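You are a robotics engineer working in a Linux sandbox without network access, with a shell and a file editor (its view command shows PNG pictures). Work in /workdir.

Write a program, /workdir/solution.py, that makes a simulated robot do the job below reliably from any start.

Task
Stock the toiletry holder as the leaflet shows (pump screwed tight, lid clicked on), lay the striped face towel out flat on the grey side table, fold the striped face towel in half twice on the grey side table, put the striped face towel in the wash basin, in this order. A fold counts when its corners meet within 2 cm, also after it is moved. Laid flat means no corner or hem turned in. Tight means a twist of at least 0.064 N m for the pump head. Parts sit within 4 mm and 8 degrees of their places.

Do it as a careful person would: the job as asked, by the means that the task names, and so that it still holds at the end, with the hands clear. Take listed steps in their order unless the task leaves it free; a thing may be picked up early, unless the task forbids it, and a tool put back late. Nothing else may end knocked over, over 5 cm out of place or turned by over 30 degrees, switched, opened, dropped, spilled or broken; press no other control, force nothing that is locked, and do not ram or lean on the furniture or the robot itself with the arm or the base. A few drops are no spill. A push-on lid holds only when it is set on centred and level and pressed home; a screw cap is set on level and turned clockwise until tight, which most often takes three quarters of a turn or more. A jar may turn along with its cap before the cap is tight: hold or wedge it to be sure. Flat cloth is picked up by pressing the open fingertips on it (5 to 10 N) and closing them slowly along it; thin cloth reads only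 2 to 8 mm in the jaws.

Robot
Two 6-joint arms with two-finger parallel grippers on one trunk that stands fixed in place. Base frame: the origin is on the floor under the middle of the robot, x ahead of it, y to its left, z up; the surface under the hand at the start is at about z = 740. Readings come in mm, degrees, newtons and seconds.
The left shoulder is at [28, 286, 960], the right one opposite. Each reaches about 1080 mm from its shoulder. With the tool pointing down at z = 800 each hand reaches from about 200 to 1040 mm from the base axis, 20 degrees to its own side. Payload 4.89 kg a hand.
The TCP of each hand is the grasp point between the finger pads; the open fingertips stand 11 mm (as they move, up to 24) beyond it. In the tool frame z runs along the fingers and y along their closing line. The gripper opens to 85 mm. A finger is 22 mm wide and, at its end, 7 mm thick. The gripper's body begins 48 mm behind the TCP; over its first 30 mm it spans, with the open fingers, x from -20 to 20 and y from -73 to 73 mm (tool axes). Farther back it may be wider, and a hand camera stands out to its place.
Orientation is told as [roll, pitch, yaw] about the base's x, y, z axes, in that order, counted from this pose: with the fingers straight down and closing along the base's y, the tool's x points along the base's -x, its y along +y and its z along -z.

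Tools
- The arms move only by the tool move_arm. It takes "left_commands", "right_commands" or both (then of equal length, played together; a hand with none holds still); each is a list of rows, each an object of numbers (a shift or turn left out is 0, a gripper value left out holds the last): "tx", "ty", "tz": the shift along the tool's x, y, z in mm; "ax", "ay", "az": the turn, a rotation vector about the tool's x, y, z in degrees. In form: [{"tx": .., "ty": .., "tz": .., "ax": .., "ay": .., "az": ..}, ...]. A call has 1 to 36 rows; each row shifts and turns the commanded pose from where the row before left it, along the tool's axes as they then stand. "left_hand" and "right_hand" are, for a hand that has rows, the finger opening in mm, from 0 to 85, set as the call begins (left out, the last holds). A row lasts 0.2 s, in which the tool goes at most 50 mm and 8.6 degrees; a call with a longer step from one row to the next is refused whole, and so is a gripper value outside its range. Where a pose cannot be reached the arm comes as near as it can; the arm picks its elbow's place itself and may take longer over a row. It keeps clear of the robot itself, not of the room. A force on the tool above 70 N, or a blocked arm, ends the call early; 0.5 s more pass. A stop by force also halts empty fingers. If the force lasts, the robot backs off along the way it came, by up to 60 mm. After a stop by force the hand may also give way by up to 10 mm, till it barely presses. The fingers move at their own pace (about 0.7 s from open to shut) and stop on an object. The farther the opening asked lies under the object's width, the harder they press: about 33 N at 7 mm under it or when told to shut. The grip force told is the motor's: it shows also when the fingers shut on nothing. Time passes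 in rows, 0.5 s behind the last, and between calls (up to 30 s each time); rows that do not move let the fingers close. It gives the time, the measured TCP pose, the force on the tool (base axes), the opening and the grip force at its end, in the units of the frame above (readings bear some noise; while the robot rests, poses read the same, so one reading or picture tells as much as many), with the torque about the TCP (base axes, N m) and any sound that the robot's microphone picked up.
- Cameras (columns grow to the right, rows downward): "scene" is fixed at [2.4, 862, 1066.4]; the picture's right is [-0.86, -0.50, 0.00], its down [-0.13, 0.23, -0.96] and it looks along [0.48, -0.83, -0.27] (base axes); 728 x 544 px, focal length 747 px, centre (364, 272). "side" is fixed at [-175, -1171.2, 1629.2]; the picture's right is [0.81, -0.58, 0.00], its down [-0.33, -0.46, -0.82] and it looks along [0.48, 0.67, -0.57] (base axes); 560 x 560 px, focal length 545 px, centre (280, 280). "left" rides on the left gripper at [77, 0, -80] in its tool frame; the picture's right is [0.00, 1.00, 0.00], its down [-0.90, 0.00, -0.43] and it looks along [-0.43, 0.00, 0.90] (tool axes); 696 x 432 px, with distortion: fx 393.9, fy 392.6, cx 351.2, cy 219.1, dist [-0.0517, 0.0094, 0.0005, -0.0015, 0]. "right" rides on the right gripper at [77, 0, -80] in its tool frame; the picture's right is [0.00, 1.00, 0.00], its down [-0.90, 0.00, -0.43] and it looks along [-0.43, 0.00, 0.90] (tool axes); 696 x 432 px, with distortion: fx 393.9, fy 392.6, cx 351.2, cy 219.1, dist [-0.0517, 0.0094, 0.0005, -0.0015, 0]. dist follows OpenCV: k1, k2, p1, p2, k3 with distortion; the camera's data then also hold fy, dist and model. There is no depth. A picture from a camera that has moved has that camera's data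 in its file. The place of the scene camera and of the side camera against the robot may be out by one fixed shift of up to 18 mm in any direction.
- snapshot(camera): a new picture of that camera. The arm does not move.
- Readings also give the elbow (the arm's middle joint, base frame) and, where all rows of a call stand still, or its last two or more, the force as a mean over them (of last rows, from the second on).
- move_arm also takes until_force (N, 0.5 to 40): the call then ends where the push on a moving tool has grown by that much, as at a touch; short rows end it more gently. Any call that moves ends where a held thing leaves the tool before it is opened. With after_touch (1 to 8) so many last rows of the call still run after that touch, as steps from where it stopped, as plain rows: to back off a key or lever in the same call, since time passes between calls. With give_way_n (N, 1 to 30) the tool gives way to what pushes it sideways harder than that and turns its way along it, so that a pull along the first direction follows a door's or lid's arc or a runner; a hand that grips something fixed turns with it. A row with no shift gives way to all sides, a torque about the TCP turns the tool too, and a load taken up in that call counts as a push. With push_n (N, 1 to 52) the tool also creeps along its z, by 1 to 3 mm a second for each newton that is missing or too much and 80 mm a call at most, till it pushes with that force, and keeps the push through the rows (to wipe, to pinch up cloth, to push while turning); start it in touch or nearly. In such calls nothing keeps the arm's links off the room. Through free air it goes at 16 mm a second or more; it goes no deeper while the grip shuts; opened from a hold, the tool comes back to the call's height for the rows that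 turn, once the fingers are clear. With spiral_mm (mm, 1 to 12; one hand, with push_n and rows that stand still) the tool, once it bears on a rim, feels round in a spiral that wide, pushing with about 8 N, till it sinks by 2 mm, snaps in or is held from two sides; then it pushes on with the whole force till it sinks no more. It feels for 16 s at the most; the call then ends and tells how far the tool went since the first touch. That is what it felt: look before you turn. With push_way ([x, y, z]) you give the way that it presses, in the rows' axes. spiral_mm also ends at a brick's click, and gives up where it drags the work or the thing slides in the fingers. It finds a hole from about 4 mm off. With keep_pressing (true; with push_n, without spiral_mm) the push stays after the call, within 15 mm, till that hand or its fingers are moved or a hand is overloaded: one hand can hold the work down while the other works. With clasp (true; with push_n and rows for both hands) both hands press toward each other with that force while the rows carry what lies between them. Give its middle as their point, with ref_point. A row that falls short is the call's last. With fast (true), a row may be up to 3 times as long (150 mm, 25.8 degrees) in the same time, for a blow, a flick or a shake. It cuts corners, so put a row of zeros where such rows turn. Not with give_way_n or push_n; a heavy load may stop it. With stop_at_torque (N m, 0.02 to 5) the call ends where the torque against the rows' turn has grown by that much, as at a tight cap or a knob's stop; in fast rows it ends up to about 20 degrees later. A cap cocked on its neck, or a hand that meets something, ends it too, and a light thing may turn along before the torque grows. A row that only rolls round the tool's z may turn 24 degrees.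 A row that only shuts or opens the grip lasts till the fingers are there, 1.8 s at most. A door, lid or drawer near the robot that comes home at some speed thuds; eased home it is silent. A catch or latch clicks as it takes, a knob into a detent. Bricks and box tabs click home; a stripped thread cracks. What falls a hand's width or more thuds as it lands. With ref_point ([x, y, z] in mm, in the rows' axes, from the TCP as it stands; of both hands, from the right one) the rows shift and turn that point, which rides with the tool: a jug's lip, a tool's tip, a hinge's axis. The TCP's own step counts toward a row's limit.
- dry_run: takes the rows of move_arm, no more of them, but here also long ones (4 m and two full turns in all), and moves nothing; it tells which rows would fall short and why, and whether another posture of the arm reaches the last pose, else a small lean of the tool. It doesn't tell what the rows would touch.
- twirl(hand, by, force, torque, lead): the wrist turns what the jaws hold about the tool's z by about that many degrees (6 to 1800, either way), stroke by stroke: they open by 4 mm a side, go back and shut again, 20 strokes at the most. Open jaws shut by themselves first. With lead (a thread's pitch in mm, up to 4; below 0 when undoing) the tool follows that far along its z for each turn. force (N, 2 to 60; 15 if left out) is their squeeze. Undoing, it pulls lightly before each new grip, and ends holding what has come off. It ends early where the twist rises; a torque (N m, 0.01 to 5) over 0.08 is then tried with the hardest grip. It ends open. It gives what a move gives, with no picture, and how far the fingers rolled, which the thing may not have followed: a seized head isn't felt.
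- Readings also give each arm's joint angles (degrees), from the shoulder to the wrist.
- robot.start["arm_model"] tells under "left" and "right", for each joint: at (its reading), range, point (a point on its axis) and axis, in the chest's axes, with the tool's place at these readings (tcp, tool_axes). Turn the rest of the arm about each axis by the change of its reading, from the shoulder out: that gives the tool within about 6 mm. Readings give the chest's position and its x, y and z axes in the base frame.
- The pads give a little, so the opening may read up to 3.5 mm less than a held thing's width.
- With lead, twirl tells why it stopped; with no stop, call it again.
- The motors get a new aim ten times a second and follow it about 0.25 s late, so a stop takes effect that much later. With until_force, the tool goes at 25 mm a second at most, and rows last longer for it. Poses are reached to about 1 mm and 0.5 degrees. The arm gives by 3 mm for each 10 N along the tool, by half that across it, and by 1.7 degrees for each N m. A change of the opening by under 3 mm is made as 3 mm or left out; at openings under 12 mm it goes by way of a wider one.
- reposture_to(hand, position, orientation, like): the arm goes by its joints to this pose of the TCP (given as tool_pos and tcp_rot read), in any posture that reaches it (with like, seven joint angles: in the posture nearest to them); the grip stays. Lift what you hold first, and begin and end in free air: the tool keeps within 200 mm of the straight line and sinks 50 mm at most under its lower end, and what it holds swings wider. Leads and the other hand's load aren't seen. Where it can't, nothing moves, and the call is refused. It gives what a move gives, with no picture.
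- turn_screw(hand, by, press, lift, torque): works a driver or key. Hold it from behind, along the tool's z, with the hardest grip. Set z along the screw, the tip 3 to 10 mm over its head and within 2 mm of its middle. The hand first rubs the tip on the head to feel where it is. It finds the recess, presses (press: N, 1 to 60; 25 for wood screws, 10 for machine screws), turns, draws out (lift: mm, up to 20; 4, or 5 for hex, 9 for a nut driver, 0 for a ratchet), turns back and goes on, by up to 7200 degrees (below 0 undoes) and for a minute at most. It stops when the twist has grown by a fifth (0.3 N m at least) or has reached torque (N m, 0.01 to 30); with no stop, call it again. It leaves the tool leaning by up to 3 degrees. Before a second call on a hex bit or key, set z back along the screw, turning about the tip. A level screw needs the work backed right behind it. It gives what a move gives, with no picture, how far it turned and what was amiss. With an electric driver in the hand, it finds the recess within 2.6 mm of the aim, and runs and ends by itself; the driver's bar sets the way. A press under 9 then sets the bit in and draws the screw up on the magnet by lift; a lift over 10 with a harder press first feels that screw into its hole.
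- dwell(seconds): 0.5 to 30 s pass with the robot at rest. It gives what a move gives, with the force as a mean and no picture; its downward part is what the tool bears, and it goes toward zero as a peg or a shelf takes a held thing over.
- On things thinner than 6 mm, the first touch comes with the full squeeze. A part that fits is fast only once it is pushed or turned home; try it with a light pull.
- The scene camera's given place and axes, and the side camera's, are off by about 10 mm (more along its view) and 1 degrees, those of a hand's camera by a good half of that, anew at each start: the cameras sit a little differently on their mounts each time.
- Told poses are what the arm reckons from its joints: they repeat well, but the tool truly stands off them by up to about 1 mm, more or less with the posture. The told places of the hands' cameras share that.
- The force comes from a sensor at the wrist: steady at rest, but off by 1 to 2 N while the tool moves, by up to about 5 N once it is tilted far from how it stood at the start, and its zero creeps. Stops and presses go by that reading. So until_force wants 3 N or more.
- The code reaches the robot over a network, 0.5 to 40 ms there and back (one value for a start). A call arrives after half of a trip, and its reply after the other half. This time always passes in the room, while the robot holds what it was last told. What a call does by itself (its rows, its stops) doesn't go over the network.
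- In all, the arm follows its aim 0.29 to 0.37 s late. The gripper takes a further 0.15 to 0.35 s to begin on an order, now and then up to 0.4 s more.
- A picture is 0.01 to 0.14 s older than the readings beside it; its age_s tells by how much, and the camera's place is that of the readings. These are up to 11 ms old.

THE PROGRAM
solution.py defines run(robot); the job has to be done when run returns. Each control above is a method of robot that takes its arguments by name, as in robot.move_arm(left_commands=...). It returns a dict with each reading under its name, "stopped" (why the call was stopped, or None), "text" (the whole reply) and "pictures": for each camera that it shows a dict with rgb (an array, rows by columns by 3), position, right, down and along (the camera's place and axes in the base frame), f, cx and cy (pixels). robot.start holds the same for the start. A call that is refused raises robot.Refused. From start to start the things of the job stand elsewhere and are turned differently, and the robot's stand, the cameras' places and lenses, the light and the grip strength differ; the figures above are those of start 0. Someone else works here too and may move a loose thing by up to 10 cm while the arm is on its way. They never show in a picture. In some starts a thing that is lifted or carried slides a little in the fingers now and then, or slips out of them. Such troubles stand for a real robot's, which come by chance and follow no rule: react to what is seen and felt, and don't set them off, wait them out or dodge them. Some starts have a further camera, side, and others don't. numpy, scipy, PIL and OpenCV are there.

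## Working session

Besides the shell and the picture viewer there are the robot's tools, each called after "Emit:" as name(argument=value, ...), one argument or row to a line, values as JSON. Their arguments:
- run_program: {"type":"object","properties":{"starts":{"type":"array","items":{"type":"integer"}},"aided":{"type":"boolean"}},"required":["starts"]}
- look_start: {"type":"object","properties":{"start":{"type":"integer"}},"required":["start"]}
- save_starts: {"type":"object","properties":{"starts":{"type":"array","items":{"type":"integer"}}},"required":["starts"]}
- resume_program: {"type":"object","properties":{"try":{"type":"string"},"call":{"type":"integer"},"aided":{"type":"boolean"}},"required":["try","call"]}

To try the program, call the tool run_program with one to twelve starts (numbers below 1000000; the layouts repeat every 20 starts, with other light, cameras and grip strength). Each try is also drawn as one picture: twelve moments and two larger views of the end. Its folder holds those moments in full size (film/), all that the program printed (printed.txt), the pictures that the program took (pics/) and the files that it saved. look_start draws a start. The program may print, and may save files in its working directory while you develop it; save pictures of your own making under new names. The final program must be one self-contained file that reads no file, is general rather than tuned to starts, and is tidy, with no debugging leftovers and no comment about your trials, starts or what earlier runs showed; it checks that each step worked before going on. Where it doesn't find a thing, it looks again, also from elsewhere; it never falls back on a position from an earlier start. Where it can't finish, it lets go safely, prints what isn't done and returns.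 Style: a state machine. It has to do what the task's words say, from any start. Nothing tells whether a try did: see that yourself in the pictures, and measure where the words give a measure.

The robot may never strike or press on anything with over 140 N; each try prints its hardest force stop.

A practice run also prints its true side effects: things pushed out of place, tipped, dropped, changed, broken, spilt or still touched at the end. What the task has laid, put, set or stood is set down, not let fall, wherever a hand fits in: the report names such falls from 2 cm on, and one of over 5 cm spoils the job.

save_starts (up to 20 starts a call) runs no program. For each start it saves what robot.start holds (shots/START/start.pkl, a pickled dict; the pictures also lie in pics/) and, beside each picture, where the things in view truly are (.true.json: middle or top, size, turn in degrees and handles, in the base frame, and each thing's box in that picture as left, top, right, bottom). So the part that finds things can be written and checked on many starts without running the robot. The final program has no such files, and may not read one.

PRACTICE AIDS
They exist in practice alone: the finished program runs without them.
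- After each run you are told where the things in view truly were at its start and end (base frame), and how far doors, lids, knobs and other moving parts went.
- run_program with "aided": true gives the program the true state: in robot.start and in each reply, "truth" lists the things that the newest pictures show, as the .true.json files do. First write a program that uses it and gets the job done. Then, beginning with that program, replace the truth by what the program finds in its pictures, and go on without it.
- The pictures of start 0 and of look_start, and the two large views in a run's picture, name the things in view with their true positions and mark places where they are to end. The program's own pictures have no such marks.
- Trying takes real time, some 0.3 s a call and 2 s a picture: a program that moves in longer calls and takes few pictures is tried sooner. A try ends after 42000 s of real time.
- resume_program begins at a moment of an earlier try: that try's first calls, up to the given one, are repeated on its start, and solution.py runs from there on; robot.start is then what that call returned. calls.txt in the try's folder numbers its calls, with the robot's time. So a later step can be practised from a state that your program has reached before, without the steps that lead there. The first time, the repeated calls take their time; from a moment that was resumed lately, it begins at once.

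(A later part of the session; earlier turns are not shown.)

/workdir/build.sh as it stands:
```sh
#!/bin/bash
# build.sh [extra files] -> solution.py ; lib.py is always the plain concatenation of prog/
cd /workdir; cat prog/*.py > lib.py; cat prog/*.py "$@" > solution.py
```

```bash
cd /workdir; cat prog/70_towel.py
```

```text
SIDES = {'left': 1, 'right': -1}

# A pinch: the opening of the fingers, how far inside the hem their middle is, and how far they lean.
Pinch = collections.namedtuple('Pinch', 'opening inset tilt')
CORNER_PINCH, ATHWART_PINCH = Pinch(40, 10, 9), Pinch(40, 14, 0)
P = dict(stack=Pinch(72, 27, 10), press=10, stow_height=14, stow_open=40, stow_lean=0, stow_angle=34, trials=0, short_first=False)

# A fold: its pinch, the height of its arc, the fingers' height and lean where they let go, how far
# beyond them the hem then lands, and the level of the cloth.
Fold = collections.namedtuple('Fold', 'pinch rise height tilt flop level')
LONG_FOLD = Fold(Pinch(44, 14, 0), 95, 16, 0, 36, CLOTH_TOP)
SHORT_FOLD = Fold(Pinch(50, 16, 6), 145, 28, 20, 34, FOLDED_TOP)


def pinch_pose(point, inward, yaw, pinch):
    """The tool's pose with the outer fingertip on the table beside the hem, and the inner one over the cloth."""
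    tip = point + pinch.inset * inward
    tip[2] = TABLE_TOP + (pinch.opening / 2 + 7) * math.sin(math.radians(pinch.tilt))
    return turn(-pinch.tilt * across(inward), tip) @ backed(tool_pose(tip, yaw), finger_reach(pinch.opening))


def tip_pose(point, height, yaw, opening=4.0, lean=np.zeros(3)):
    """The tool's pose with its fingertips at a height over a point of the table."""
    tip = vec(point[0], point[1], TABLE_TOP + height)
    return turn(across(lean), tip) @ backed(tool_pose(tip, yaw), finger_reach(opening))


def arc(start, end, yaw, fold):
    """The poses that carry a pinched hem over the cloth and down."""
    way = (end - start) * (1, 1, 0)
    return [tip_pose(start + part * way, lift * fold.rise + part * fold.height, yaw, lean=fold.tilt * part * unit(way))
            for part, lift in ((0.07, 0.37), (0.25, 0.82), (0.5, 0.93), (0.78, 0.42), (0.93, 0.13), (1, 0))]


def hands_apart(left, right):
    return Bodies([(hand_shape(45), left)]).gaps(carry(right, hand_points(45))).min() >= 20


class Job(Stocking):
    """Adds the states that deal with the towel."""

    def __init__(self, robot):
        super().__init__(robot)
        self.spot = self.basin_home = self.towel = None
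        self.tried, self.bunched = [], []
        self.lays = 0

    def move_both(self, ways, **options):
        stopped = self.hands.follow(ways, **options)
        if stopped:
            raise Setback(f'a hand was stopped: {stopped}')

    def towel_view(self, hand):
        """A picture without the leaflet, whose drawings have the towel's colour."""
        view = self.hands.snapshot(hand)
        face = [(0, y, z) for y in np.linspace(-222, 222, 9) for z in np.linspace(0, 310, 9)]
        view.blank(carry(self.scene.poses['leaflet'], face))
        return view

    def outline(self, views, height=CLOTH_TOP):
        middle = self.scene.table[:2, 3]
        return Outline(views, (middle - TABLE_SIZE / 2 + 8, middle + TABLE_SIZE / 2 - 8), height)

    def look_down(self, centre, distance):
        """A picture from each hand that can get over its side of a place."""
        goals = {}
        for hand, side in SIDES.items():
            self.rise(hand, 900)
            poses = (viewpoint(centre + side * 130 * Y, distance, 0, pitch) for pitch in (20, 10, 0))
            goals[hand] = next((pose for pose in poses if self.hands.arms[hand].strain(pose) < 2), PARKED[hand])
        self.fly(**goals)
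        return [self.towel_view(hand) for hand in HANDS if goals[hand] is not PARKED[hand]]

    def see_towel(self, centre, distance=430, level=CLOTH_TOP):
        """The towel's outline; if a part of it is not in sight, the hands look from other places too."""
        views = []
        for aside in (-20, -70, 60):
            views += self.look_down(centre + aside * X, distance)
            towel = self.outline(views, level)
            if towel.whole:
                break
            centre, distance = towel.middle if towel.area > 2000 else self.spot, distance + 40
        if towel.area < 8000:
            raise Setback('the towel was not found')
        note('  towel', towel.whole, towel.area, towel.corners()[:, :2].round(1).tolist(), round(towel.unevenness(), 1))
        return towel

    def map_towel(self):
        scene = self.scene
        self.rise()
        self.fly(left=PARKED['left'])
        views = self.look_round(carry(scene.table, (-110, -220, 0)), 400, ((-70, 10), (0, -10), (0, 35), (70, 10)), 'right')
        views += self.look_round(carry(scene.table, (-110, -330, 0)), 420, [(0, 15)], 'right')
        self.hands.calibrate('right', views)
        basin, share = find_basin(views, scene.table)
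        note('  basin', place_of(basin), heading(basin[:3, 0]), share)
        scene.poses['basin'] = self.basin_home = basin
        near = scene.table[0, 3] - TABLE_SIZE[0] / 2
        x = near + np.clip(scene.poses['leaflet'][0, 3] - near - TOWEL_WIDTH - 68, 25, 105) + TOWEL_WIDTH / 2
        rims = np.vstack([carry(scene.board, ring(160, 120, 0, 10)[0]), carry(scene.poses['holder'], ring(110, 48, 0, 10)[0])])
        rims = np.vstack([rims, *(carry(scene.poses[name], SHAPES[name].shell(0, 50)) for name in SEATS if name in scene.poses)])
        left = rims[np.abs(rims[:, 0] - x) < TOWEL_WIDTH / 2 + 50, 1].min()
        wanted = left - 30 - TOWEL_LENGTH - 80 - 105
        y = min(max(wanted, scene.table[1, 3] - TABLE_SIZE[1] / 2 + 50), basin[1, 3])
        self.spot = vec(x, left - 30 - TOWEL_LENGTH / 2 + np.clip(y - wanted - 20, -30, 60) / 3, TABLE_TOP)
        note('  room', self.spot, wanted - basin[1, 3], y - basin[1, 3])
        if y < basin[1, 3] - 5:
            self.slide_basin(vec(basin[0, 3], y, TABLE_TOP))
        scene.heaps = scene.heaps[:1]
        return 'spread'

    def slide_basin(self, goal):
        """Pushes the basin by its right wall with two fingers, which also set it straight."""
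        hands, basin = self.hands, self.scene.poses['basin']
        away = goal[1] < basin[1, 3]
        start = carry(basin, (0, -105 + (45 if away else -36), 0))
        end = goal + (-105 + (14 if away else -11)) * Y
        ways = [[tip_pose(start, 150, yaw, 85), tip_pose(start, 32, yaw, 85), tip_pose(end, 32, yaw, 85)] for yaw in (-90, 90)]
        over, down, pushed = min(ways, key=lambda way: sum(map(hands.arms['right'].strain, way)))
        self.fly(right=over)
        self.move(raised(down, 35), hand='right')
        if hands.go(down, hand='right', step=5, until_force=6):
            raise Setback('the fingers met the rim of the basin')
        stopped = hands.go(pushed, hand='right', step=10, until_force=20)
        note('  pushed', stopped, hands.force('right'))
        self.move(shift((6 if away else -6) * Y) @ hands.pose('right'), raised(hands.pose('right'), 120), hand='right')
        self.scene.poses['basin'] = shift(goal)

    def clearance(self, hand, tool, opening):
        """How far a hand that pinches there stays from the things; negative if it cannot get there."""
        if max(self.hands.arms[hand].strain(raised(tool, height)) for height in (0, 130)) == math.inf:
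            return -1.0
        points = np.vstack([hand_points(width) for width in range(opening, 0, -14)])
        return Bodies(self.scene.things()).gaps(carry(tool, points)).min()

    def pinch(self, tools, marks, opening, level=CLOTH_TOP, force=7):
        """Presses the open fingertips on the cloth and closes them; returns the hands that have caught it.

        On the way down each hand checks that its mark, a tip of the outline, is still in its place.
        """
        hands = self.hands
        idle = {hand: PARKED[hand] for hand in HANDS if hand not in tools}
        self.fly(opening, **idle, **{hand: raised(tool, 130) for hand, tool in tools.items()})
        self.tried += marks.values()
        for hand in tools:
            if not hands.arrived(raised(tools[hand], 130), hand):
                raise Setback('a hand fell short of the towel')
            offsets = [(tip.place - marks[hand]) * (1, 1, 0) for tip in self.outline([self.towel_view(hand)], level).tips()]
            offset = min(offsets, key=norm, default=100 * X)
            note('  hover', hand, offset[:2].round(1))
            if norm(offset) > 22:
                raise Setback('the towel is not where it was')
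            tools[hand] = shift(offset) @ tools[hand]
        self.move_both({hand: [raised(tool, 45)] for hand, tool in tools.items()})
        landing = dict(tools)
        for _ in tools:
            if landing and hands.follow({hand: [raised(tool, 3)] for hand, tool in landing.items()}, step=5, until_force=4):
                del landing[max(landing, key=lambda hand: hands.force(hand)[2])]
            else:
                break
        hands.send({hand: [STILL] * 3 for hand in tools}, push_n=force)
        note('  pressed', [(hands.force(hand)[2], (place_of(hands.pose(hand)) - place_of(tool)).round(1).tolist()) for hand, tool in tools.items()])
        hands.send({hand: [STILL] for hand in tools}, 0, push_n=force)
        note('  pinched', [(hands.width(hand), (place_of(hands.pose(hand)) - place_of(tool)).round(1).tolist()) for hand, tool in tools.items()])
        return self.holders(tools)

    def holders(self, names=HANDS):
        return [hand for hand in names if 1 < self.hands.width(hand) < 29]

    def let_go(self, names, opening=30):
        hands = self.hands
        note('  let go', [(hands.width(hand), place_of(hands.pose(hand)).tolist(), hands.force(hand).tolist()) for hand in names])
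        hands.send({hand: [STILL] for hand in names}, opening)
        hands.follow({hand: [raised(hands.pose(hand), 70)] for hand in names}, step=14)

    def tries_at(self, tip):
        return sum(int(norm(place - tip.place) < 20) for place in self.tried)

    def tip_pinch(self, hand, tip):
        """The kind of pinch for a tip of the outline and the tool's pose, or None if there is no room for it.

        The fingers close toward the tip; after two misses they close athwart.
        """
        side, tries = SIDES[hand], self.tries_at(tip) % 3
        pinch = CORNER_PINCH._replace(inset=CORNER_PINCH.inset + 3 * tries)
        ways = [(ATHWART_PINCH, 0, 90)] * (tries == 2) + [(pinch, twist, twist) for twist in (0, 15, -15, 30, -30, 45, -45)]
        for half_turn, (pinch, twist, closing) in itertools.product((0, 180), ways):
            inward = carry(turn(twist * Z), tip.inward)
            point = tip.place + 17 * (tip.inward - (tip.inward @ inward) * inward)
            yaw = side * (heading(tip.inward) + closing + 90) % 180
            yaw -= math.copysign(half_turn, yaw - 60)
            tool = pinch_pose(point, inward, side * yaw, pinch)
            if abs(yaw - 60) < 121 and self.clearance(hand, tool, pinch.opening) > 4:
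                return pinch, tool
        return None

    def choose_tips(self, towel):
        """The tips that are most likely the ends of a hem, best a long one, or else one tip; and how to pinch them."""
        tips = towel.tips()
        note('  tips', [(*tip.place[:2].round().tolist(), round(heading(tip.inward)), tip.plain) for tip in tips])
        doubt = 100 if self.lays or self.tried or P['short_first'] else 25

        def cost(choice):
            first, second = (list(choice.values())[end] for end in (0, -1))
            line = second.place - first.place
            excess = norm(line) - TOWEL_LENGTH
            opposite = first.plain and second.plain and max(angle_between(first.inward, line), angle_between(second.inward, -line)) < 22
            doubts = sum(doubt * (not tip.plain) + 20 * self.tries_at(tip) for tip in choice.values())
            return max(2 * excess - 20, -0.5 * excess, 0) + doubts + 120 * opposite + 0.015 * (first.place + second.place)[0]

        choices = [dict(zip(HANDS, pair)) for pair in itertools.permutations(tips, 2)
                   if norm(pair[0].place - pair[1].place) > 140 and angle_between(pair[0].place - pair[1].place, Y) < 100]
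        choices += [{hand: tip} for hand in HANDS for tip in tips if SIDES[hand] * (tip.place - self.spot)[1] > -60]
        for choice in sorted(choices, key=cost):
            pinches = {hand: self.tip_pinch(hand, tip) for hand, tip in choice.items()}
            if all(pinches.values()) and (len(pinches) == 1 or hands_apart(*(tool for _, tool in pinches.values()))):
                return choice, pinches
        raise Setback('no corner of the towel can be pinched')

    def spread(self):
        """Looks whether the towel lies flat; if not, takes it up by its corners."""
        self.towel = towel = self.see_towel(self.spot)
        if towel.whole and towel.unevenness() < 10 + min(max(self.lays - 3, 0), 3):
            return 'fold_long'
        if self.lays > 4:
            return 'done'
        tips, pinches = self.choose_tips(towel)
        self.bunched = [hand for hand, (pinch, _) in pinches.items() if pinch is ATHWART_PINCH]
        tools = {hand: tool for hand, (_, tool) in pinches.items()}
        note('  chosen', {hand: (*tip.place[:2].round().tolist(), round(heading(tools[hand][:3, 1]) - 90)) for hand, tip in tips.items()}, self.bunched)
        caught = self.pinch(tools, {hand: tip.place for hand, tip in tips.items()}, CORNER_PINCH.opening)
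        if len(caught) < len(tools):
            self.let_go(tools)
            raise Setback('a corner was missed')
        self.tried = []
        return 'lay' if len(caught) == 2 else 'trail'

    def lay(self):
        """Lifts the towel by two corners, draws it taut and lays it down toward the robot."""
        hands = self.hands

        def pair_at(x, half, height):
            return {hand: tip_pose(self.spot + (x + 80 * (hand in self.bunched and x < 0), side * half, 0), height, 60 * side,
                                   lean=min(310 - height, 0) / 3.5 * X) for hand, side in SIDES.items()}

        def span():
            return place_of(hands.pose('left')) - place_of(hands.pose('right'))

        far, near = TOWEL_WIDTH / 2, -TOWEL_WIDTH / 2
        half = max(norm(span()) / 2 - 12, 110)
        starts, goals = {hand: raised(hands.pose(hand), 100) for hand in HANDS}, pair_at(far + 45, half, 285)
        middle = np.mean([place_of(pose) for pose in (*starts.values(), *goals.values())], 0)
        halfway = {hand: frame((start @ turn(turn_between(start, goals[hand]) / 2))[:3, :3],
                               middle + SIDES[hand] * half * unit(unit(span()) + Y)) for hand, start in starts.items()}
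        hands.follow({hand: [starts[hand], halfway[hand], goals[hand]] for hand in HANDS}, step=35)
        for _ in range(3):
            if len(self.holders()) == 2 and hands.force('right')[1] - hands.force('left')[1] < 2.5:
                hands.follow({hand: [pose] for hand, pose in pair_at(far + 45, 255, 285).items()}, step=3, until_force=3)
                note('  stretched', round(norm(span())), hands.force('left'), hands.force('right'))
        note('  taut', round(norm(span())), hands.force('left'), hands.force('right'), hands.width('left'), hands.width('right'))
        if len(self.holders()) < 2:
            return 'trail'
        turning = max(near + 50, 400 - self.spot[0])
        way = [(far + 45, 285), (far + 15, 265), (far - 30, 210), (turning + 40, 210), (turning, 310), (far + 45, 300),
               (far + 45, 285), (far + 15, 270), (far - 30, 240)]
        if norm(span()) < 320:  # by a short hem it is too long for the room, and gets a pleat
            way = [(x, height + TOWEL_LENGTH - TOWEL_WIDTH) for x, height in way] + [(far - 110, 295), (far - 40, 225)]
        way = [pair_at(x, norm(span()) / 2 - 3, height) for x, height in way + [(near + 60, 50), (near + 25, 19), (near + 5, 7)]]
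        if hands.follow({hand: [poses[hand] for poses in way] for hand in HANDS}, step=30) and hands.pose()[2, 3] > 820:
            return 'trail'
        self.let_go(HANDS, 24)
        self.lays += 1
        return 'spread'

    def trail(self):
        """Lets the towel hang from one hand, and draws it out on the table so that its corners show."""
        hands = self.hands
        for hand in self.holders()[:1]:
            side, other = SIDES[hand], HANDS[hand == 'left']
            hands.grip(60, other)
            self.rise(other, 1050)
            self.fly(**{other: PARKED[other]})
            start, end = self.spot + (70, -side * 130, 0), self.spot + (-100, side * 195, 0)
            way = [(0, 460, 35), (0.1, 410, 30)] * int(hands.pose(hand)[2, 3] < 820) + [(0.9, 45, 0), (1, 7, 0)]
            way = [tip_pose(start + part * (end - start), height, 60 * side, lean=lean * unit(end - start))
                   for part, height, lean in way]
            note('  trail', [round(hands.arms[hand].strain(pose), 1) for pose in way])
            self.rise(hand, 860)
            self.move(*(pose for pose in way if hands.arms[hand].strain(pose) < math.inf), hand=hand, step=35)
            self.let_go([hand], 24)
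        self.lays += 1
        return 'spread'

    def fold_over(self, ends, fold):
        """Carries each hand's point of the hem over to its mate.

        `ends` gives for each hand: its point and the mate, the corners next to them, and the hand's yaw.
        """
        hands, pinch = self.hands, fold.pinch
        ways = {hand: unit(end - start) for hand, (start, end, *_) in ends.items()}
        tools = {hand: pinch_pose(start, ways[hand], yaw, pinch) for hand, (start, *_, yaw) in ends.items()}
        note('  clear', [round(self.clearance(hand, tool, pinch.opening)) for hand, tool in tools.items()])
        if len(self.pinch(tools, {hand: end[2] for hand, end in ends.items()}, pinch.opening, fold.level)) < len(tools):
            self.let_go(tools)
            raise Setback('the hem was missed')
        starts = {hand: place_of(hands.pose(hand)) for hand in ends}
        goals = {hand: end - (fold.flop + 0.38 * pinch.opening) * ways[hand] for hand, (_, end, *_) in ends.items()}
        self.move_both({hand: arc(starts[hand], goals[hand], ends[hand][-1], fold)[:4] for hand in ends}, step=30)
        for hand, (_, end, _, mate, _) in ends.items():
            points = self.outline([self.towel_view(hand)], fold.level).points - mate
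            ahead, aside = points @ ways[hand], points @ unit(end - mate - (end - mate) @ ways[hand] * ways[hand])
            hem = ahead[(np.abs(ahead) < 45) & (aside > 18) & (aside < 60)]
            note('  mate', hand, mate[:2], len(hem), len(hem) and (np.median(hem) * ways[hand])[:2])
            if len(hem) > 20:
                goals[hand] = end + (np.median(hem) - (end - mate) @ ways[hand] - fold.flop) * ways[hand]
        self.move_both({hand: arc(starts[hand], goals[hand], ends[hand][-1], fold)[4:] for hand in ends}, step=15)
        self.let_go(ends, pinch.opening - 20)

    def fold_long(self):
        """Lays the far hem on the near one, a little to the left, as the second fold draws the inner layer back."""
        near_left, near_right, far_right, far_left = self.towel.corners()
        hem = unit(far_left + near_left - far_right - near_right)
        middle = (near_left + near_right) / 2 + 10 * hem
        half = norm(far_left - far_right) / 2 - 16
        ends = {}
        for hand, far, near in (('left', far_left, near_left), ('right', far_right, near_right)):
            side = SIDES[hand]
            start, end = far - 16 * side * hem, middle + side * half * unit(near_left - near_right)
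            ends[hand] = start, end, far, near, heading(hem) - 90 + 90 * side
        self.fold_over(ends, LONG_FOLD)
        return 'fold_short'

    def fold_short(self):
        """Lays the right end on the left one."""
        towel = self.see_towel(self.spot - 68 * X, 350, FOLDED_TOP)
        near_left, near_right, far_right, far_left = towel.corners()
        start, end = near_right + 64 * unit(far_right - near_right), near_left + 66 * unit(far_left - near_left)
        yaw = heading(near_left - near_right) - 90
        poses = [pinch_pose(start, unit(end - start), yaw, SHORT_FOLD.pinch), *arc(start, end, yaw, SHORT_FOLD)]
        strains = {hand: max(map(self.hands.arms[hand].strain, poses)) for hand in HANDS}
        note('  strains', strains)
        hand = min(strains, key=lambda hand: strains[hand] + (hand == 'left'))
        self.fold_over({hand: (start, end, near_right, near_left, yaw)}, SHORT_FOLD)
        return 'return_basin'

    def see_basin(self):
        scene = self.scene
        self.rise('right')
        views = self.look_round(place_of(scene.poses['basin']), 400, [(0, 15), (-50, 10)], 'right')
        scene.poses['basin'], share = find_basin(views, scene.table)
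        note('  basin', place_of(scene.poses['basin']), heading(scene.poses['basin'][:3, 0]), share)
        return scene.poses['basin']

    def return_basin(self):
        self.rise()
        self.fly(left=PARKED['left'])
        if self.basin_home[1, 3] - self.see_basin()[1, 3] > 30:
            self.slide_basin(place_of(self.basin_home))
            self.see_basin()
        return 'stow'

    def take_packet(self, towel):
        """Pinches the four corners of the folded towel, so that they stay together, and peels it off the table."""
        near_left, near_right, _, _ = towel.corners()
        pinch = P['stack']
        for angle in (42, 55, 68):
            inward = carry(turn(angle * Z), unit(near_right - near_left))
            yaw = heading(inward) + 90
            tool = pinch_pose(near_left, inward, yaw, pinch)
            note('  clear', angle, round(self.clearance('right', tool, pinch.opening)))
            if self.clearance('right', tool, pinch.opening) > 4:
                break
        self.pinch({'right': tool}, {'right': near_left}, pinch.opening, PACKET_TOP, P['press'])
        report(self, 'pinched')
        if self.hands.width('right') < 6:
            self.let_go(['right'], 50)
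            raise Setback('not all layers were caught')
        start = place_of(self.hands.pose('right'))
        self.move_both({'right': [tip_pose(start + run * inward, height, yaw) for run, height in ((10, 63), (63, 165), (100, 240), (100, 300))]}, step=30)
        report(self, 'hanging')

    def packet_way(self, place, outward):
        """The poses that draw the hanging towel down on a place, with its corners pointing `outward`."""
        lean, height = P['stow_lean'], P['stow_height']
        way = [(-150, 300, 0), (-150, 250, 0), (-135, 220, 0), (-95, 185, 0), (5, 72, lean / 2), (55, height + 10, lean), (100, height, lean)]
        return [tip_pose(place + run * outward, height + place[2] - TABLE_TOP, heading(outward) - 90, 10, lean * outward) for run, height, lean in way]

    def lay_packet(self, way):
        hands = self.hands
        self.move(*hands.arms['right'].sweep(hands.pose('right'), way[0], 4), hand='right', step=30, rest=3)
        self.move_both({'right': way[1:]}, step=22)
        note('  let go', hands.width('right'), place_of(hands.pose('right')), hands.force('right'))
        report(self, 'down')
        hands.grip(P['stow_open'], 'right')
        self.move_both({'right': [backed(way[-1], 60), raised(backed(way[-1], 60), 60)]}, step=12)

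    def stow(self):
        """Lays the folded towel lengthwise in the basin."""
        scene, hands = self.scene, self.hands
        towel = self.see_towel(self.spot + (-68, 100, 0), 350, PACKET_TOP)
        self.take_packet(towel)
        if P['trials']:
            P['trials'] -= 1
            self.lay_packet(self.packet_way(self.spot + (-55, 85, 0), carry(turn(P['stow_angle'] * Z), Y)))
            return 'stow'
        basin, bodies = scene.poses['basin'], scene.bodies()

        def cost(way):
            gap = min(bodies.gaps(carry(pose, hand_points(40))).min() for pose in way)
            note('  way', [round(float(hands.arms['right'].strain(pose)), 1) for pose in way], gap)
            return max(map(hands.arms['right'].strain, way)) + max(12 - gap, 0)

        diagonal = carry(turn(P['stow_angle'] * Z), basin[:3, 0])
        self.lay_packet(min((self.packet_way(carry(basin, (0, 0, 4)), side * diagonal) for side in (1, -1)), key=cost))
        return 'finish'

    def finish(self):
        basin = self.scene.poses['basin']
        views = self.look_round(place_of(basin), 300, [(0, 20)], 'right')
        return 'done'
```

```bash
cd /workdir; cat prog/00_head.py prog/35_cloth.py prog/40_robot.py
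```

```text
"""Stocks the toiletry holder, lays the face towel flat, folds it twice and puts it in the basin.

Lengths are in mm, angles in degrees and forces in N. A pose is a 4 x 4 matrix in the base frame.
"""
import collections
import functools
import itertools
import math

import cv2
import numpy as np
from scipy.ndimage import gaussian_filter1d, minimum_filter1d
from scipy.optimize import least_squares
from scipy.spatial.transform import Rotation


# ---------------------------------------------------------------------------------------------
# Geometry
# ---------------------------------------------------------------------------------------------

X, Y, Z = np.eye(3)


def vec(*values):
    return np.array(values, float)


def norm(v):
    return np.linalg.norm(v, axis=-1)


def unit(v):
    return v / np.maximum(norm(v), 1e-9)[..., None]


def frame(axes=np.eye(3), origin=(0, 0, 0)):
    pose = np.eye(4)
    pose[:3, :3], pose[:3, 3] = axes, origin
    return pose


def shift(offset):
    return frame(origin=offset)


def turn(rotation_vector, about=np.zeros(3)):
    axes = cv2.Rodrigues(np.radians(np.asarray(rotation_vector, float)))[0]
    return frame(axes, about - axes @ about)


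def inverse(pose):
    return frame(pose[:3, :3].T, -pose[:3, :3].T @ pose[:3, 3])


def place_of(pose):
    return pose[:3, 3]


def carry(pose, points):
    return np.asarray(points, float) @ pose[:3, :3].T + pose[:3, 3]


def turn_between(first, second):
    """The rotation vector, in the first pose's axes, that leads to the second pose's axes."""
    return np.degrees(Rotation.from_matrix(first[:3, :3].T @ second[:3, :3]).as_rotvec())


def angle_between(u, v):
    return math.degrees(math.acos(np.clip(unit(u) @ unit(v), -1, 1)))


def heading(direction):
    return math.degrees(math.atan2(direction[1], direction[0]))


def wrapped(angle):
    return (angle + 180) % 360 - 180


def tool_pose(position, yaw=0.0, pitch=0.0):
    """With no yaw and pitch, the fingers point down and close along the base's y."""
    return shift(position) @ turn(yaw * Z) @ turn((180 + pitch) * Y)



# ---------------------------------------------------------------------------------------------
# The towel's outline
# ---------------------------------------------------------------------------------------------

TOWEL_LENGTH, TOWEL_WIDTH = 418.0, 278.0
CLOTH_TOP, FOLDED_TOP, PACKET_TOP = TABLE_TOP + 3, TABLE_TOP + 10, TABLE_TOP + 16
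STRIPE_NOTCH = 7.0  # how far the outline dips in at the end of a white stripe

# A point of the outline, the direction into the cloth, and whether it is a corner that lies flat and free.
Tip = collections.namedtuple('Tip', 'place inward plain')


def yellowness(view):
    red, green, blue = np.moveaxis(cv2.GaussianBlur(view.rgb.astype(np.float32), (0, 0), 0.7), 2, 0)
    return np.clip(((green - blue) / (red + 20) - 0.24) * 8 + 0.5, 0, 1) * (red > green)


def disc(diameter):
    return cv2.getStructuringElement(cv2.MORPH_ELLIPSE, (diameter, diameter))


def across(direction):
    return np.cross(Z, direction)


class Loop:
    """A closed line: points a millimetre apart, anticlockwise."""

    def __init__(self, points):
        closed = np.vstack([points, points[:1]])
        run = np.cumsum(norm(closed - np.vstack([points[:1], points])))
        even = np.column_stack([np.interp(np.arange(0, run[-1] + 0.5), run, axis) for axis in closed.T])
        self.points = gaussian_filter1d(even, 1.5, axis=0, mode='wrap')

    def stretch(self, index, first, last):
        return self.points[np.arange(index + first, index + last) % len(self.points)]

    def nearest(self, point):
        return int(norm((self.points - point)[:, :2]).argmin())

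    def wedge(self, index, reach):
        """The direction inward at a point, and the angle that the line makes there."""
        before, after = (unit(self.stretch(index, *ends).mean(0) - self.points[index])
                         for ends in ((-reach, -8), (8, reach)))
        inward = unit(across(after - before))
        return inward, angle_between(before, inward) + angle_between(after, inward)

    def corner(self, index):
        """Where the straight stretches before and after a point meet."""
        sides = [self.stretch(index, *ends)[:, :2] for ends in ((-40, -7), (7, 40))]
        normals = np.array([np.linalg.svd(side - side.mean(0))[2][1] for side in sides])
        levels = [normal @ side.mean(0) for normal, side in zip(normals, sides)]
        pull = 1e-3 * np.eye(2)
        place = np.linalg.solve(normals.T @ normals + pull, normals.T @ levels + pull @ self.points[index, :2])
        return vec(*place, self.points[index, 2])


class Outline(Loop):
    """The towel's outline on a level plane. It is `whole` if the pictures show all of it."""

    def __init__(self, views, area, height):
        origin, size = vec(*area[0], 0), np.subtract(*area[::-1]).astype(int)
        cells = np.moveaxis(np.indices((*size, 1)), 0, -1)[:, :, 0]
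        share = map_of(views, height, yellowness, (origin + cells).astype(np.float32))
        mask = cv2.morphologyEx((share > 0.65).astype(np.uint8), cv2.MORPH_OPEN, disc(3))
        mask = cv2.morphologyEx(np.pad(mask, 40), cv2.MORPH_CLOSE, disc(35 if height == CLOTH_TOP else 61))[40:-40, 40:-40]
        contours, _ = cv2.findContours(mask, cv2.RETR_EXTERNAL, cv2.CHAIN_APPROX_NONE)
        contour = max(contours, key=cv2.contourArea, default=np.zeros((1, 1, 2), np.int32))

        def placed(line):
            return origin + np.column_stack([line[:, 0, 1], line[:, 0, 0], np.full(len(line), height)])

        super().__init__(placed(contour))
        self.hull = Loop(placed(contour[np.sort(cv2.convexHull(contour, returnPoints=False)[:, 0])]))
        unseen = cv2.dilate(np.isnan(share).astype(np.uint8), disc(7))
        self.area = cv2.contourArea(contour)
        self.whole = self.area > 8000 and not unseen[contour[:, 0, 1], contour[:, 0, 0]].any()
        self.middle, self.views = (self.points.min(0) + self.points.max(0)) / 2, views

    def tip(self, point):
        index = self.nearest(point)
        (inward, angle), corner = self.wedge(index, 30), self.corner(index)
        rays = np.array([turn(way * Z)[:3, :3] @ inward for way in range(-39, 40, 3)])
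        fan = corner + 7 * inward + np.arange(32)[:, None, None] * rays
        yellow, shades = (map_of(self.views, 0, feature, fan) for feature in (yellowness, brightness))
        plain = abs(angle - 98) < 18 and norm(corner - self.points[index]) < 6 and yellow.min() > 0.8 and np.ptp(shades) < 0.7
        return Tip(corner if plain else self.points[index], inward, bool(plain))

    def tips(self):
        """The places where the outline stands out sharply."""
        angles = np.array([self.hull.wedge(index, 22)[1] for index in range(len(self.hull.points))])
        sharpest = (angles == minimum_filter1d(angles, 41, mode='wrap')) & (angles < 145)
        return [self.tip(point) for point in self.hull.points[sharpest]]

    def corners(self):
        """The corners of a four-sided outline: near left, near right, far right, far left."""
        slant = (cv2.minAreaRect(self.points[:, :2].astype(np.float32))[2] + 45) % 90 - 45
        return np.array([self.corner(int((self.points @ turn((slant + way) * Z)[:3, 0]).argmax()))
                         for way in (135, -135, -45, 45)])

    def unevenness(self):
        """How far the outline strays from that of the towel lying flat, at the most."""
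        ideal = ring(TOWEL_WIDTH / 2, TOWEL_LENGTH / 2, 0, 1)[0]
        corners = self.corners()
        pose = shift(corners.mean(0)) @ turn(heading(corners[2:].sum(0) - corners[:2].sum(0)) * Z)
        beyond = (np.abs(carry(inverse(pose), self.points)[:, :2]) - (TOWEL_WIDTH / 2, TOWEL_LENGTH / 2)).max(1)
        missed = norm(carry(pose, ideal)[::2, None] - self.hull.points).min(1)
        return max(beyond.max(), -beyond.min() - STRIPE_NOTCH, missed.max())

# ---------------------------------------------------------------------------------------------
# The robot
# ---------------------------------------------------------------------------------------------

HANDS = ('left', 'right')
STILL = {'tx': 0.0}


class Setback(Exception):
    """A step did not go as planned."""


class Arm:
    """The kinematics of an arm in its usual posture, with the elbow and the wrist up."""

    def __init__(self, model, chest, tool):
        real = norm(np.array(model['axis'])) > 0.5
        self.rest, self.range = np.array(model['at'])[real], np.array(model['range'])[real]
        self.points = carry(chest, model['point'])[real]
        self.axes = unit(np.array(model['axis'])[real] @ chest[:3, :3].T)
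        self.tool = tool

    def forward(self, angles):
        """The tool's pose, and a point on each joint's axis and its direction."""
        pose, points, axes = np.eye(4), [], []
        for point, axis, angle in zip(self.points, self.axes, angles - self.rest):
            points.append(carry(pose, point))
            axes.append(pose[:3, :3] @ axis)
            pose = pose @ turn(axis * angle, point)
        return pose @ self.tool, np.array(points), np.array(axes)

    def solve(self, goal):
        """The joint angles for a pose of the tool, or None if it is out of reach."""
        angles = self.rest.copy()
        angles[-1] -= heading(self.tool[:3, :3].T @ goal[:3, 0] + self.tool[:3, :3].T @ np.cross(goal[:3, 1], -Z))
        for _ in range(25):
            pose, points, axes = self.forward(angles)
            twist = cv2.Rodrigues(goal[:3, :3] @ pose[:3, :3].T)[0][:, 0]
            miss = np.concatenate([place_of(goal) - place_of(pose), 200 * twist])
            if norm(miss) < 0.5:
                angles[-1] = wrapped(angles[-1])
                return angles if np.all((angles > self.range[:, 0]) & (angles < self.range[:, 1])) else None
            effect = np.vstack([np.cross(axes, place_of(pose) - points).T, 200 * axes.T])
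            step = np.degrees(np.linalg.solve(effect.T @ effect + 50 * np.eye(6), effect.T @ miss))
            angles += step * min(1, 25 / np.abs(step).max())
        return None

    def strain(self, pose):
        """A cost that grows toward the limits of the arm; infinite beyond them."""
        angles = self.solve(pose)
        if angles is None:
            return math.inf
        room = np.minimum(angles - self.range[:, 0], self.range[:, 1] - angles)
        elbow, wrist, hand = angles[2:5]
        near_trunk = norm(carry(pose, [(0, 0, -242), (85, 0, -90)])[:, :2]).min() < 260
        near_shoulder = elbow > 157.5 or elbow > 128 and wrist < 112 - (157.5 - elbow) * 0.8
        if room.min() < 3 or elbow < 12 or not 18 < hand < 162 or near_trunk or near_shoulder:
            return math.inf
        return np.sum(np.maximum(1 - room / 15, 0)) + max(30 - elbow, 0) / 10 + ((hand - 90) / 60) ** 4

    def sweep(self, start, goal, count):
        """Poses along the straight line, turned the way that keeps the wrist within its range."""
        first, last = self.solve(start), self.solve(goal)
        poses = []
        for part in np.linspace(0, 1, count + 1)[1:-1]:
            if first is None or last is None:
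                axes = (start @ turn(part * turn_between(start, goal)))[:3, :3]
            else:
                axes = self.forward(first + part * (last - first))[0][:3, :3]
            poses.append(frame(axes, place_of(start) + part * (place_of(goal) - place_of(start))))
        return poses + [goal]


class Hands:
    """Moves the hands through poses, and keeps the last readings."""

    def __init__(self, robot):
        self.robot, self.readings = robot, dict(robot.start)
        chest = frame(np.transpose(robot.start['chest axes']), robot.start['chest position'])
        self.arms = {hand: Arm(robot.start['arm_model'][hand], chest, self.pose(hand)) for hand in HANDS}
        self.mounts = dict.fromkeys(HANDS)
        self.albums = {hand: [] for hand in HANDS}
        self.sounds = ''

    def pose(self, hand='left'):
        axes = Rotation.from_euler('xyz', self.readings[hand + '_tcp_rot'], degrees=True).as_matrix()
        return frame(axes, self.readings[hand + '_tool_pos']) @ turn(180 * Y)

    def width(self, hand='left'):
        return self.readings[hand + '_grip_width']

    def force(self, hand='left'):
        return np.array(self.readings[hand + '_ft_force'], float)

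    def moment(self, hand='left'):
        return np.array(self.readings[hand + '_moment'], float)

    def wrist(self, hand='left'):
        return self.readings[hand + '_joint angles'][-1]

    def send(self, rows, opening=None, **options):
        """Plays each hand's rows; returns why they were stopped, or None."""
        if opening is not None:
            options.update({hand + '_hand': float(np.clip(opening, 0, 85)) for hand in rows})
        for first in range(0, len(next(iter(rows.values()))), 36):
            commands = {hand + '_commands': steps[first:first + 36] for hand, steps in rows.items()}
            reply = self.robot.move_arm(**commands, **options)
            self.readings.update(reply)
            self.sounds += str(reply.get('heard', ''))
            if self.readings['stopped']:
                break
        return self.readings['stopped']

    def follow(self, ways, step=45.0, twist=8.0, rest=0, **options):
        """Takes each hand through its poses, in rows of at most `step` mm and `twist` degrees."""
        now, rows = {hand: self.pose(hand) for hand in ways}, {hand: [] for hand in ways}
        for goals in zip(*ways.values()):
            legs = {hand: (place_of(goal) - place_of(now[hand]), turn_between(now[hand], goal))
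                    for hand, goal in zip(ways, goals)}
            count = math.ceil(max(max(norm(way) / step, norm(spin) / twist, 1) for way, spin in legs.values()))
            for hand, (way, spin) in legs.items():
                for _ in range(count):
                    move = now[hand][:3, :3].T @ way / count
                    rows[hand].append(dict(zip(('tx', 'ty', 'tz', 'ax', 'ay', 'az'), map(float, (*move, *spin / count)))))
                    now[hand] = now[hand] @ shift(move) @ turn(spin / count)
        return self.send({hand: steps + [STILL] * rest for hand, steps in rows.items()}, **options)

    def go(self, *poses, hand='left', **options):
        return self.follow({hand: poses}, **options)

    def grip(self, opening, hand='left'):
        self.send({hand: [STILL]}, opening)
        return self.width(hand)

    def arrived(self, pose, hand='left'):
        now = self.pose(hand)
        return norm(place_of(now) - place_of(pose)) < 5 and norm(turn_between(now, pose)) < 3

    def snapshot(self, hand='left'):
        picture = self.robot.snapshot(camera=hand)['pictures'][hand]
        return View(picture, self.pose(hand), self.width(hand), self.mounts[hand])

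    def calibrate(self, hand, views):
        """Improves the known mount of a hand's camera, until it rests on a dozen pictures."""
        if len(self.albums[hand]) < 12:
            self.albums[hand] += views
            self.mounts[hand] = calibrate(self.albums[hand])
            for view in views:
                view.mount = self.mounts[hand]


def viewpoint(target, distance, yaw, pitch):
    """The tool's pose from which its camera sees the target a little above the picture's middle."""
    axes = tool_pose((0, 0, 0), yaw, pitch)[:3, :3]
    return frame(axes, target - axes @ (vec(77, 0, -80) + distance * vec(-0.29, 0, 0.957)))
```

```bash
cd /workdir; export OMP_NUM_THREADS=1 OPENBLAS_NUM_THREADS=1; cat dev_tail.py; cat t11.py; timeout 500 python t11.py 023 0:0 15:2 7:4 5:1
```

```text
import json as _json, time as _time, pickle as _pickle, os as _os, traceback as _tb
np.set_printoptions(suppress=True,precision=2,linewidth=200)
class Rec:
    def __init__(s, robot):
        s._r = robot; s.start = robot.start; s.Refused = robot.Refused; s.n = 0
        s.f = open('log.jsonl', 'w'); s._w('start', {}, robot.start, 0)
    def _w(s, name, k, r, dt):
        d = {a: b for a, b in r.items() if a not in ('pictures',)}
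        d['cams'] = {c: {a: np.asarray(b).tolist() for a, b in p.items() if a != 'rgb'} for c, p in r.get('pictures', {}).items()}
        s.f.write(_json.dumps(dict(n=s.n, name=name, args=k, dt=dt, reply=d), default=lambda o: np.asarray(o).tolist()) + '\n'); s.f.flush()
    def __getattr__(s, name):
        def f(**k):
            t = _time.time(); s.n += 1
            r = getattr(s._r, name)(**k); s._w(name, k, r, _time.time() - t); return r
        return f
_log=open('notes.txt','w')
def note(*w):
    print(*w,file=_log,flush=True)
def _plain(o):
    if isinstance(o,Grasp): return ('Grasp',tuple(o))
    return o
def save_state(job,state,robot):
    d={k:_plain(v) for k,v in vars(job).items() if k not in('hands','scene','arm','towel')}
    _pickle.dump(dict(state=state,job=d,scene=vars(job.scene),readings={k:v for k,v in job.hands.readings.items() if k!='pictures'},mounts=job.hands.mounts,start={k:v for k,v in job._start.items() if k!='pictures'}),open(f'state_{robot.n:03d}_{state}.pkl','wb'))
def load_state(cls,robot,path):
    d=_pickle.load(open(path,'rb'));now=robot.start;robot.start=d['start'];job=cls(robot)
    for k,v in d['job'].items(): setattr(job,k,Grasp(*v[1]) if isinstance(v,tuple) and v and isinstance(v[0],str) and v[0]=='Grasp' else v)
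    vars(job.scene).update(d['scene']);job.hands.readings.update(d['readings']);job.hands.mounts=d['mounts'];job._start=d['start']
    return job,d['state']

_KEYS={(535, 169): 0, (660, 285): 1, (493, 363): 2, (611, 295): 3, (718, 284): 4, (497, 396): 5, (516, 468): 6, (681, 388): 7, (501, 251): 8, (586, 368): 9, (588, 474): 10, (525, 387): 11, (627, 376): 12, (495, 263): 13, (481, 350): 14, (569, 350): 15, (592, 470): 16, (578, 392): 17, (674, 280): 18, (646, 462): 19}
def layout(robot):
    p=robot.start['left_tool_pos'];return min(_KEYS.items(),key=lambda k:abs(k[0][0]-p[0])+abs(k[0][1]-p[1]))[1]
from t8 import *
lib.note=lambda *a:None
for a in sys.argv[2:]:
    st,i=a.split(':');run=f'{sys.argv[1]}_start{st}';n=states(run,('spread',))[int(i)][1]
    j=job_at(run,n);V,D=views_at(j,run,n+1);o=j.outline(V);tips,p=j.choose_tips(o)
    print(a,{h:(tips[h].place[:2].round().tolist(),round(heading(p[h][1][:3,1])-90),round(j.clearance(h,p[h][1],40))) for h in tips})
0:0 {'left': ([434.0, 32.0], 23, 25), 'right': ([533.0, -222.0], -151, 25)}
15:2 {'left': ([584.0, 19.0], -239, 25), 'right': ([352.0, -320.0], -19, 15)}
7:4 {'left': ([324.0, -51.0], -256, 25), 'right': ([640.0, -276.0], -135, 25)}
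5:1 {'left': ([460.0, 172.0], 24, 25), 'right': ([576.0, -96.0], -154, 25)}
```

```bash
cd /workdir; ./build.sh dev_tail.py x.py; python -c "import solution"
```

```text
(no output)
```

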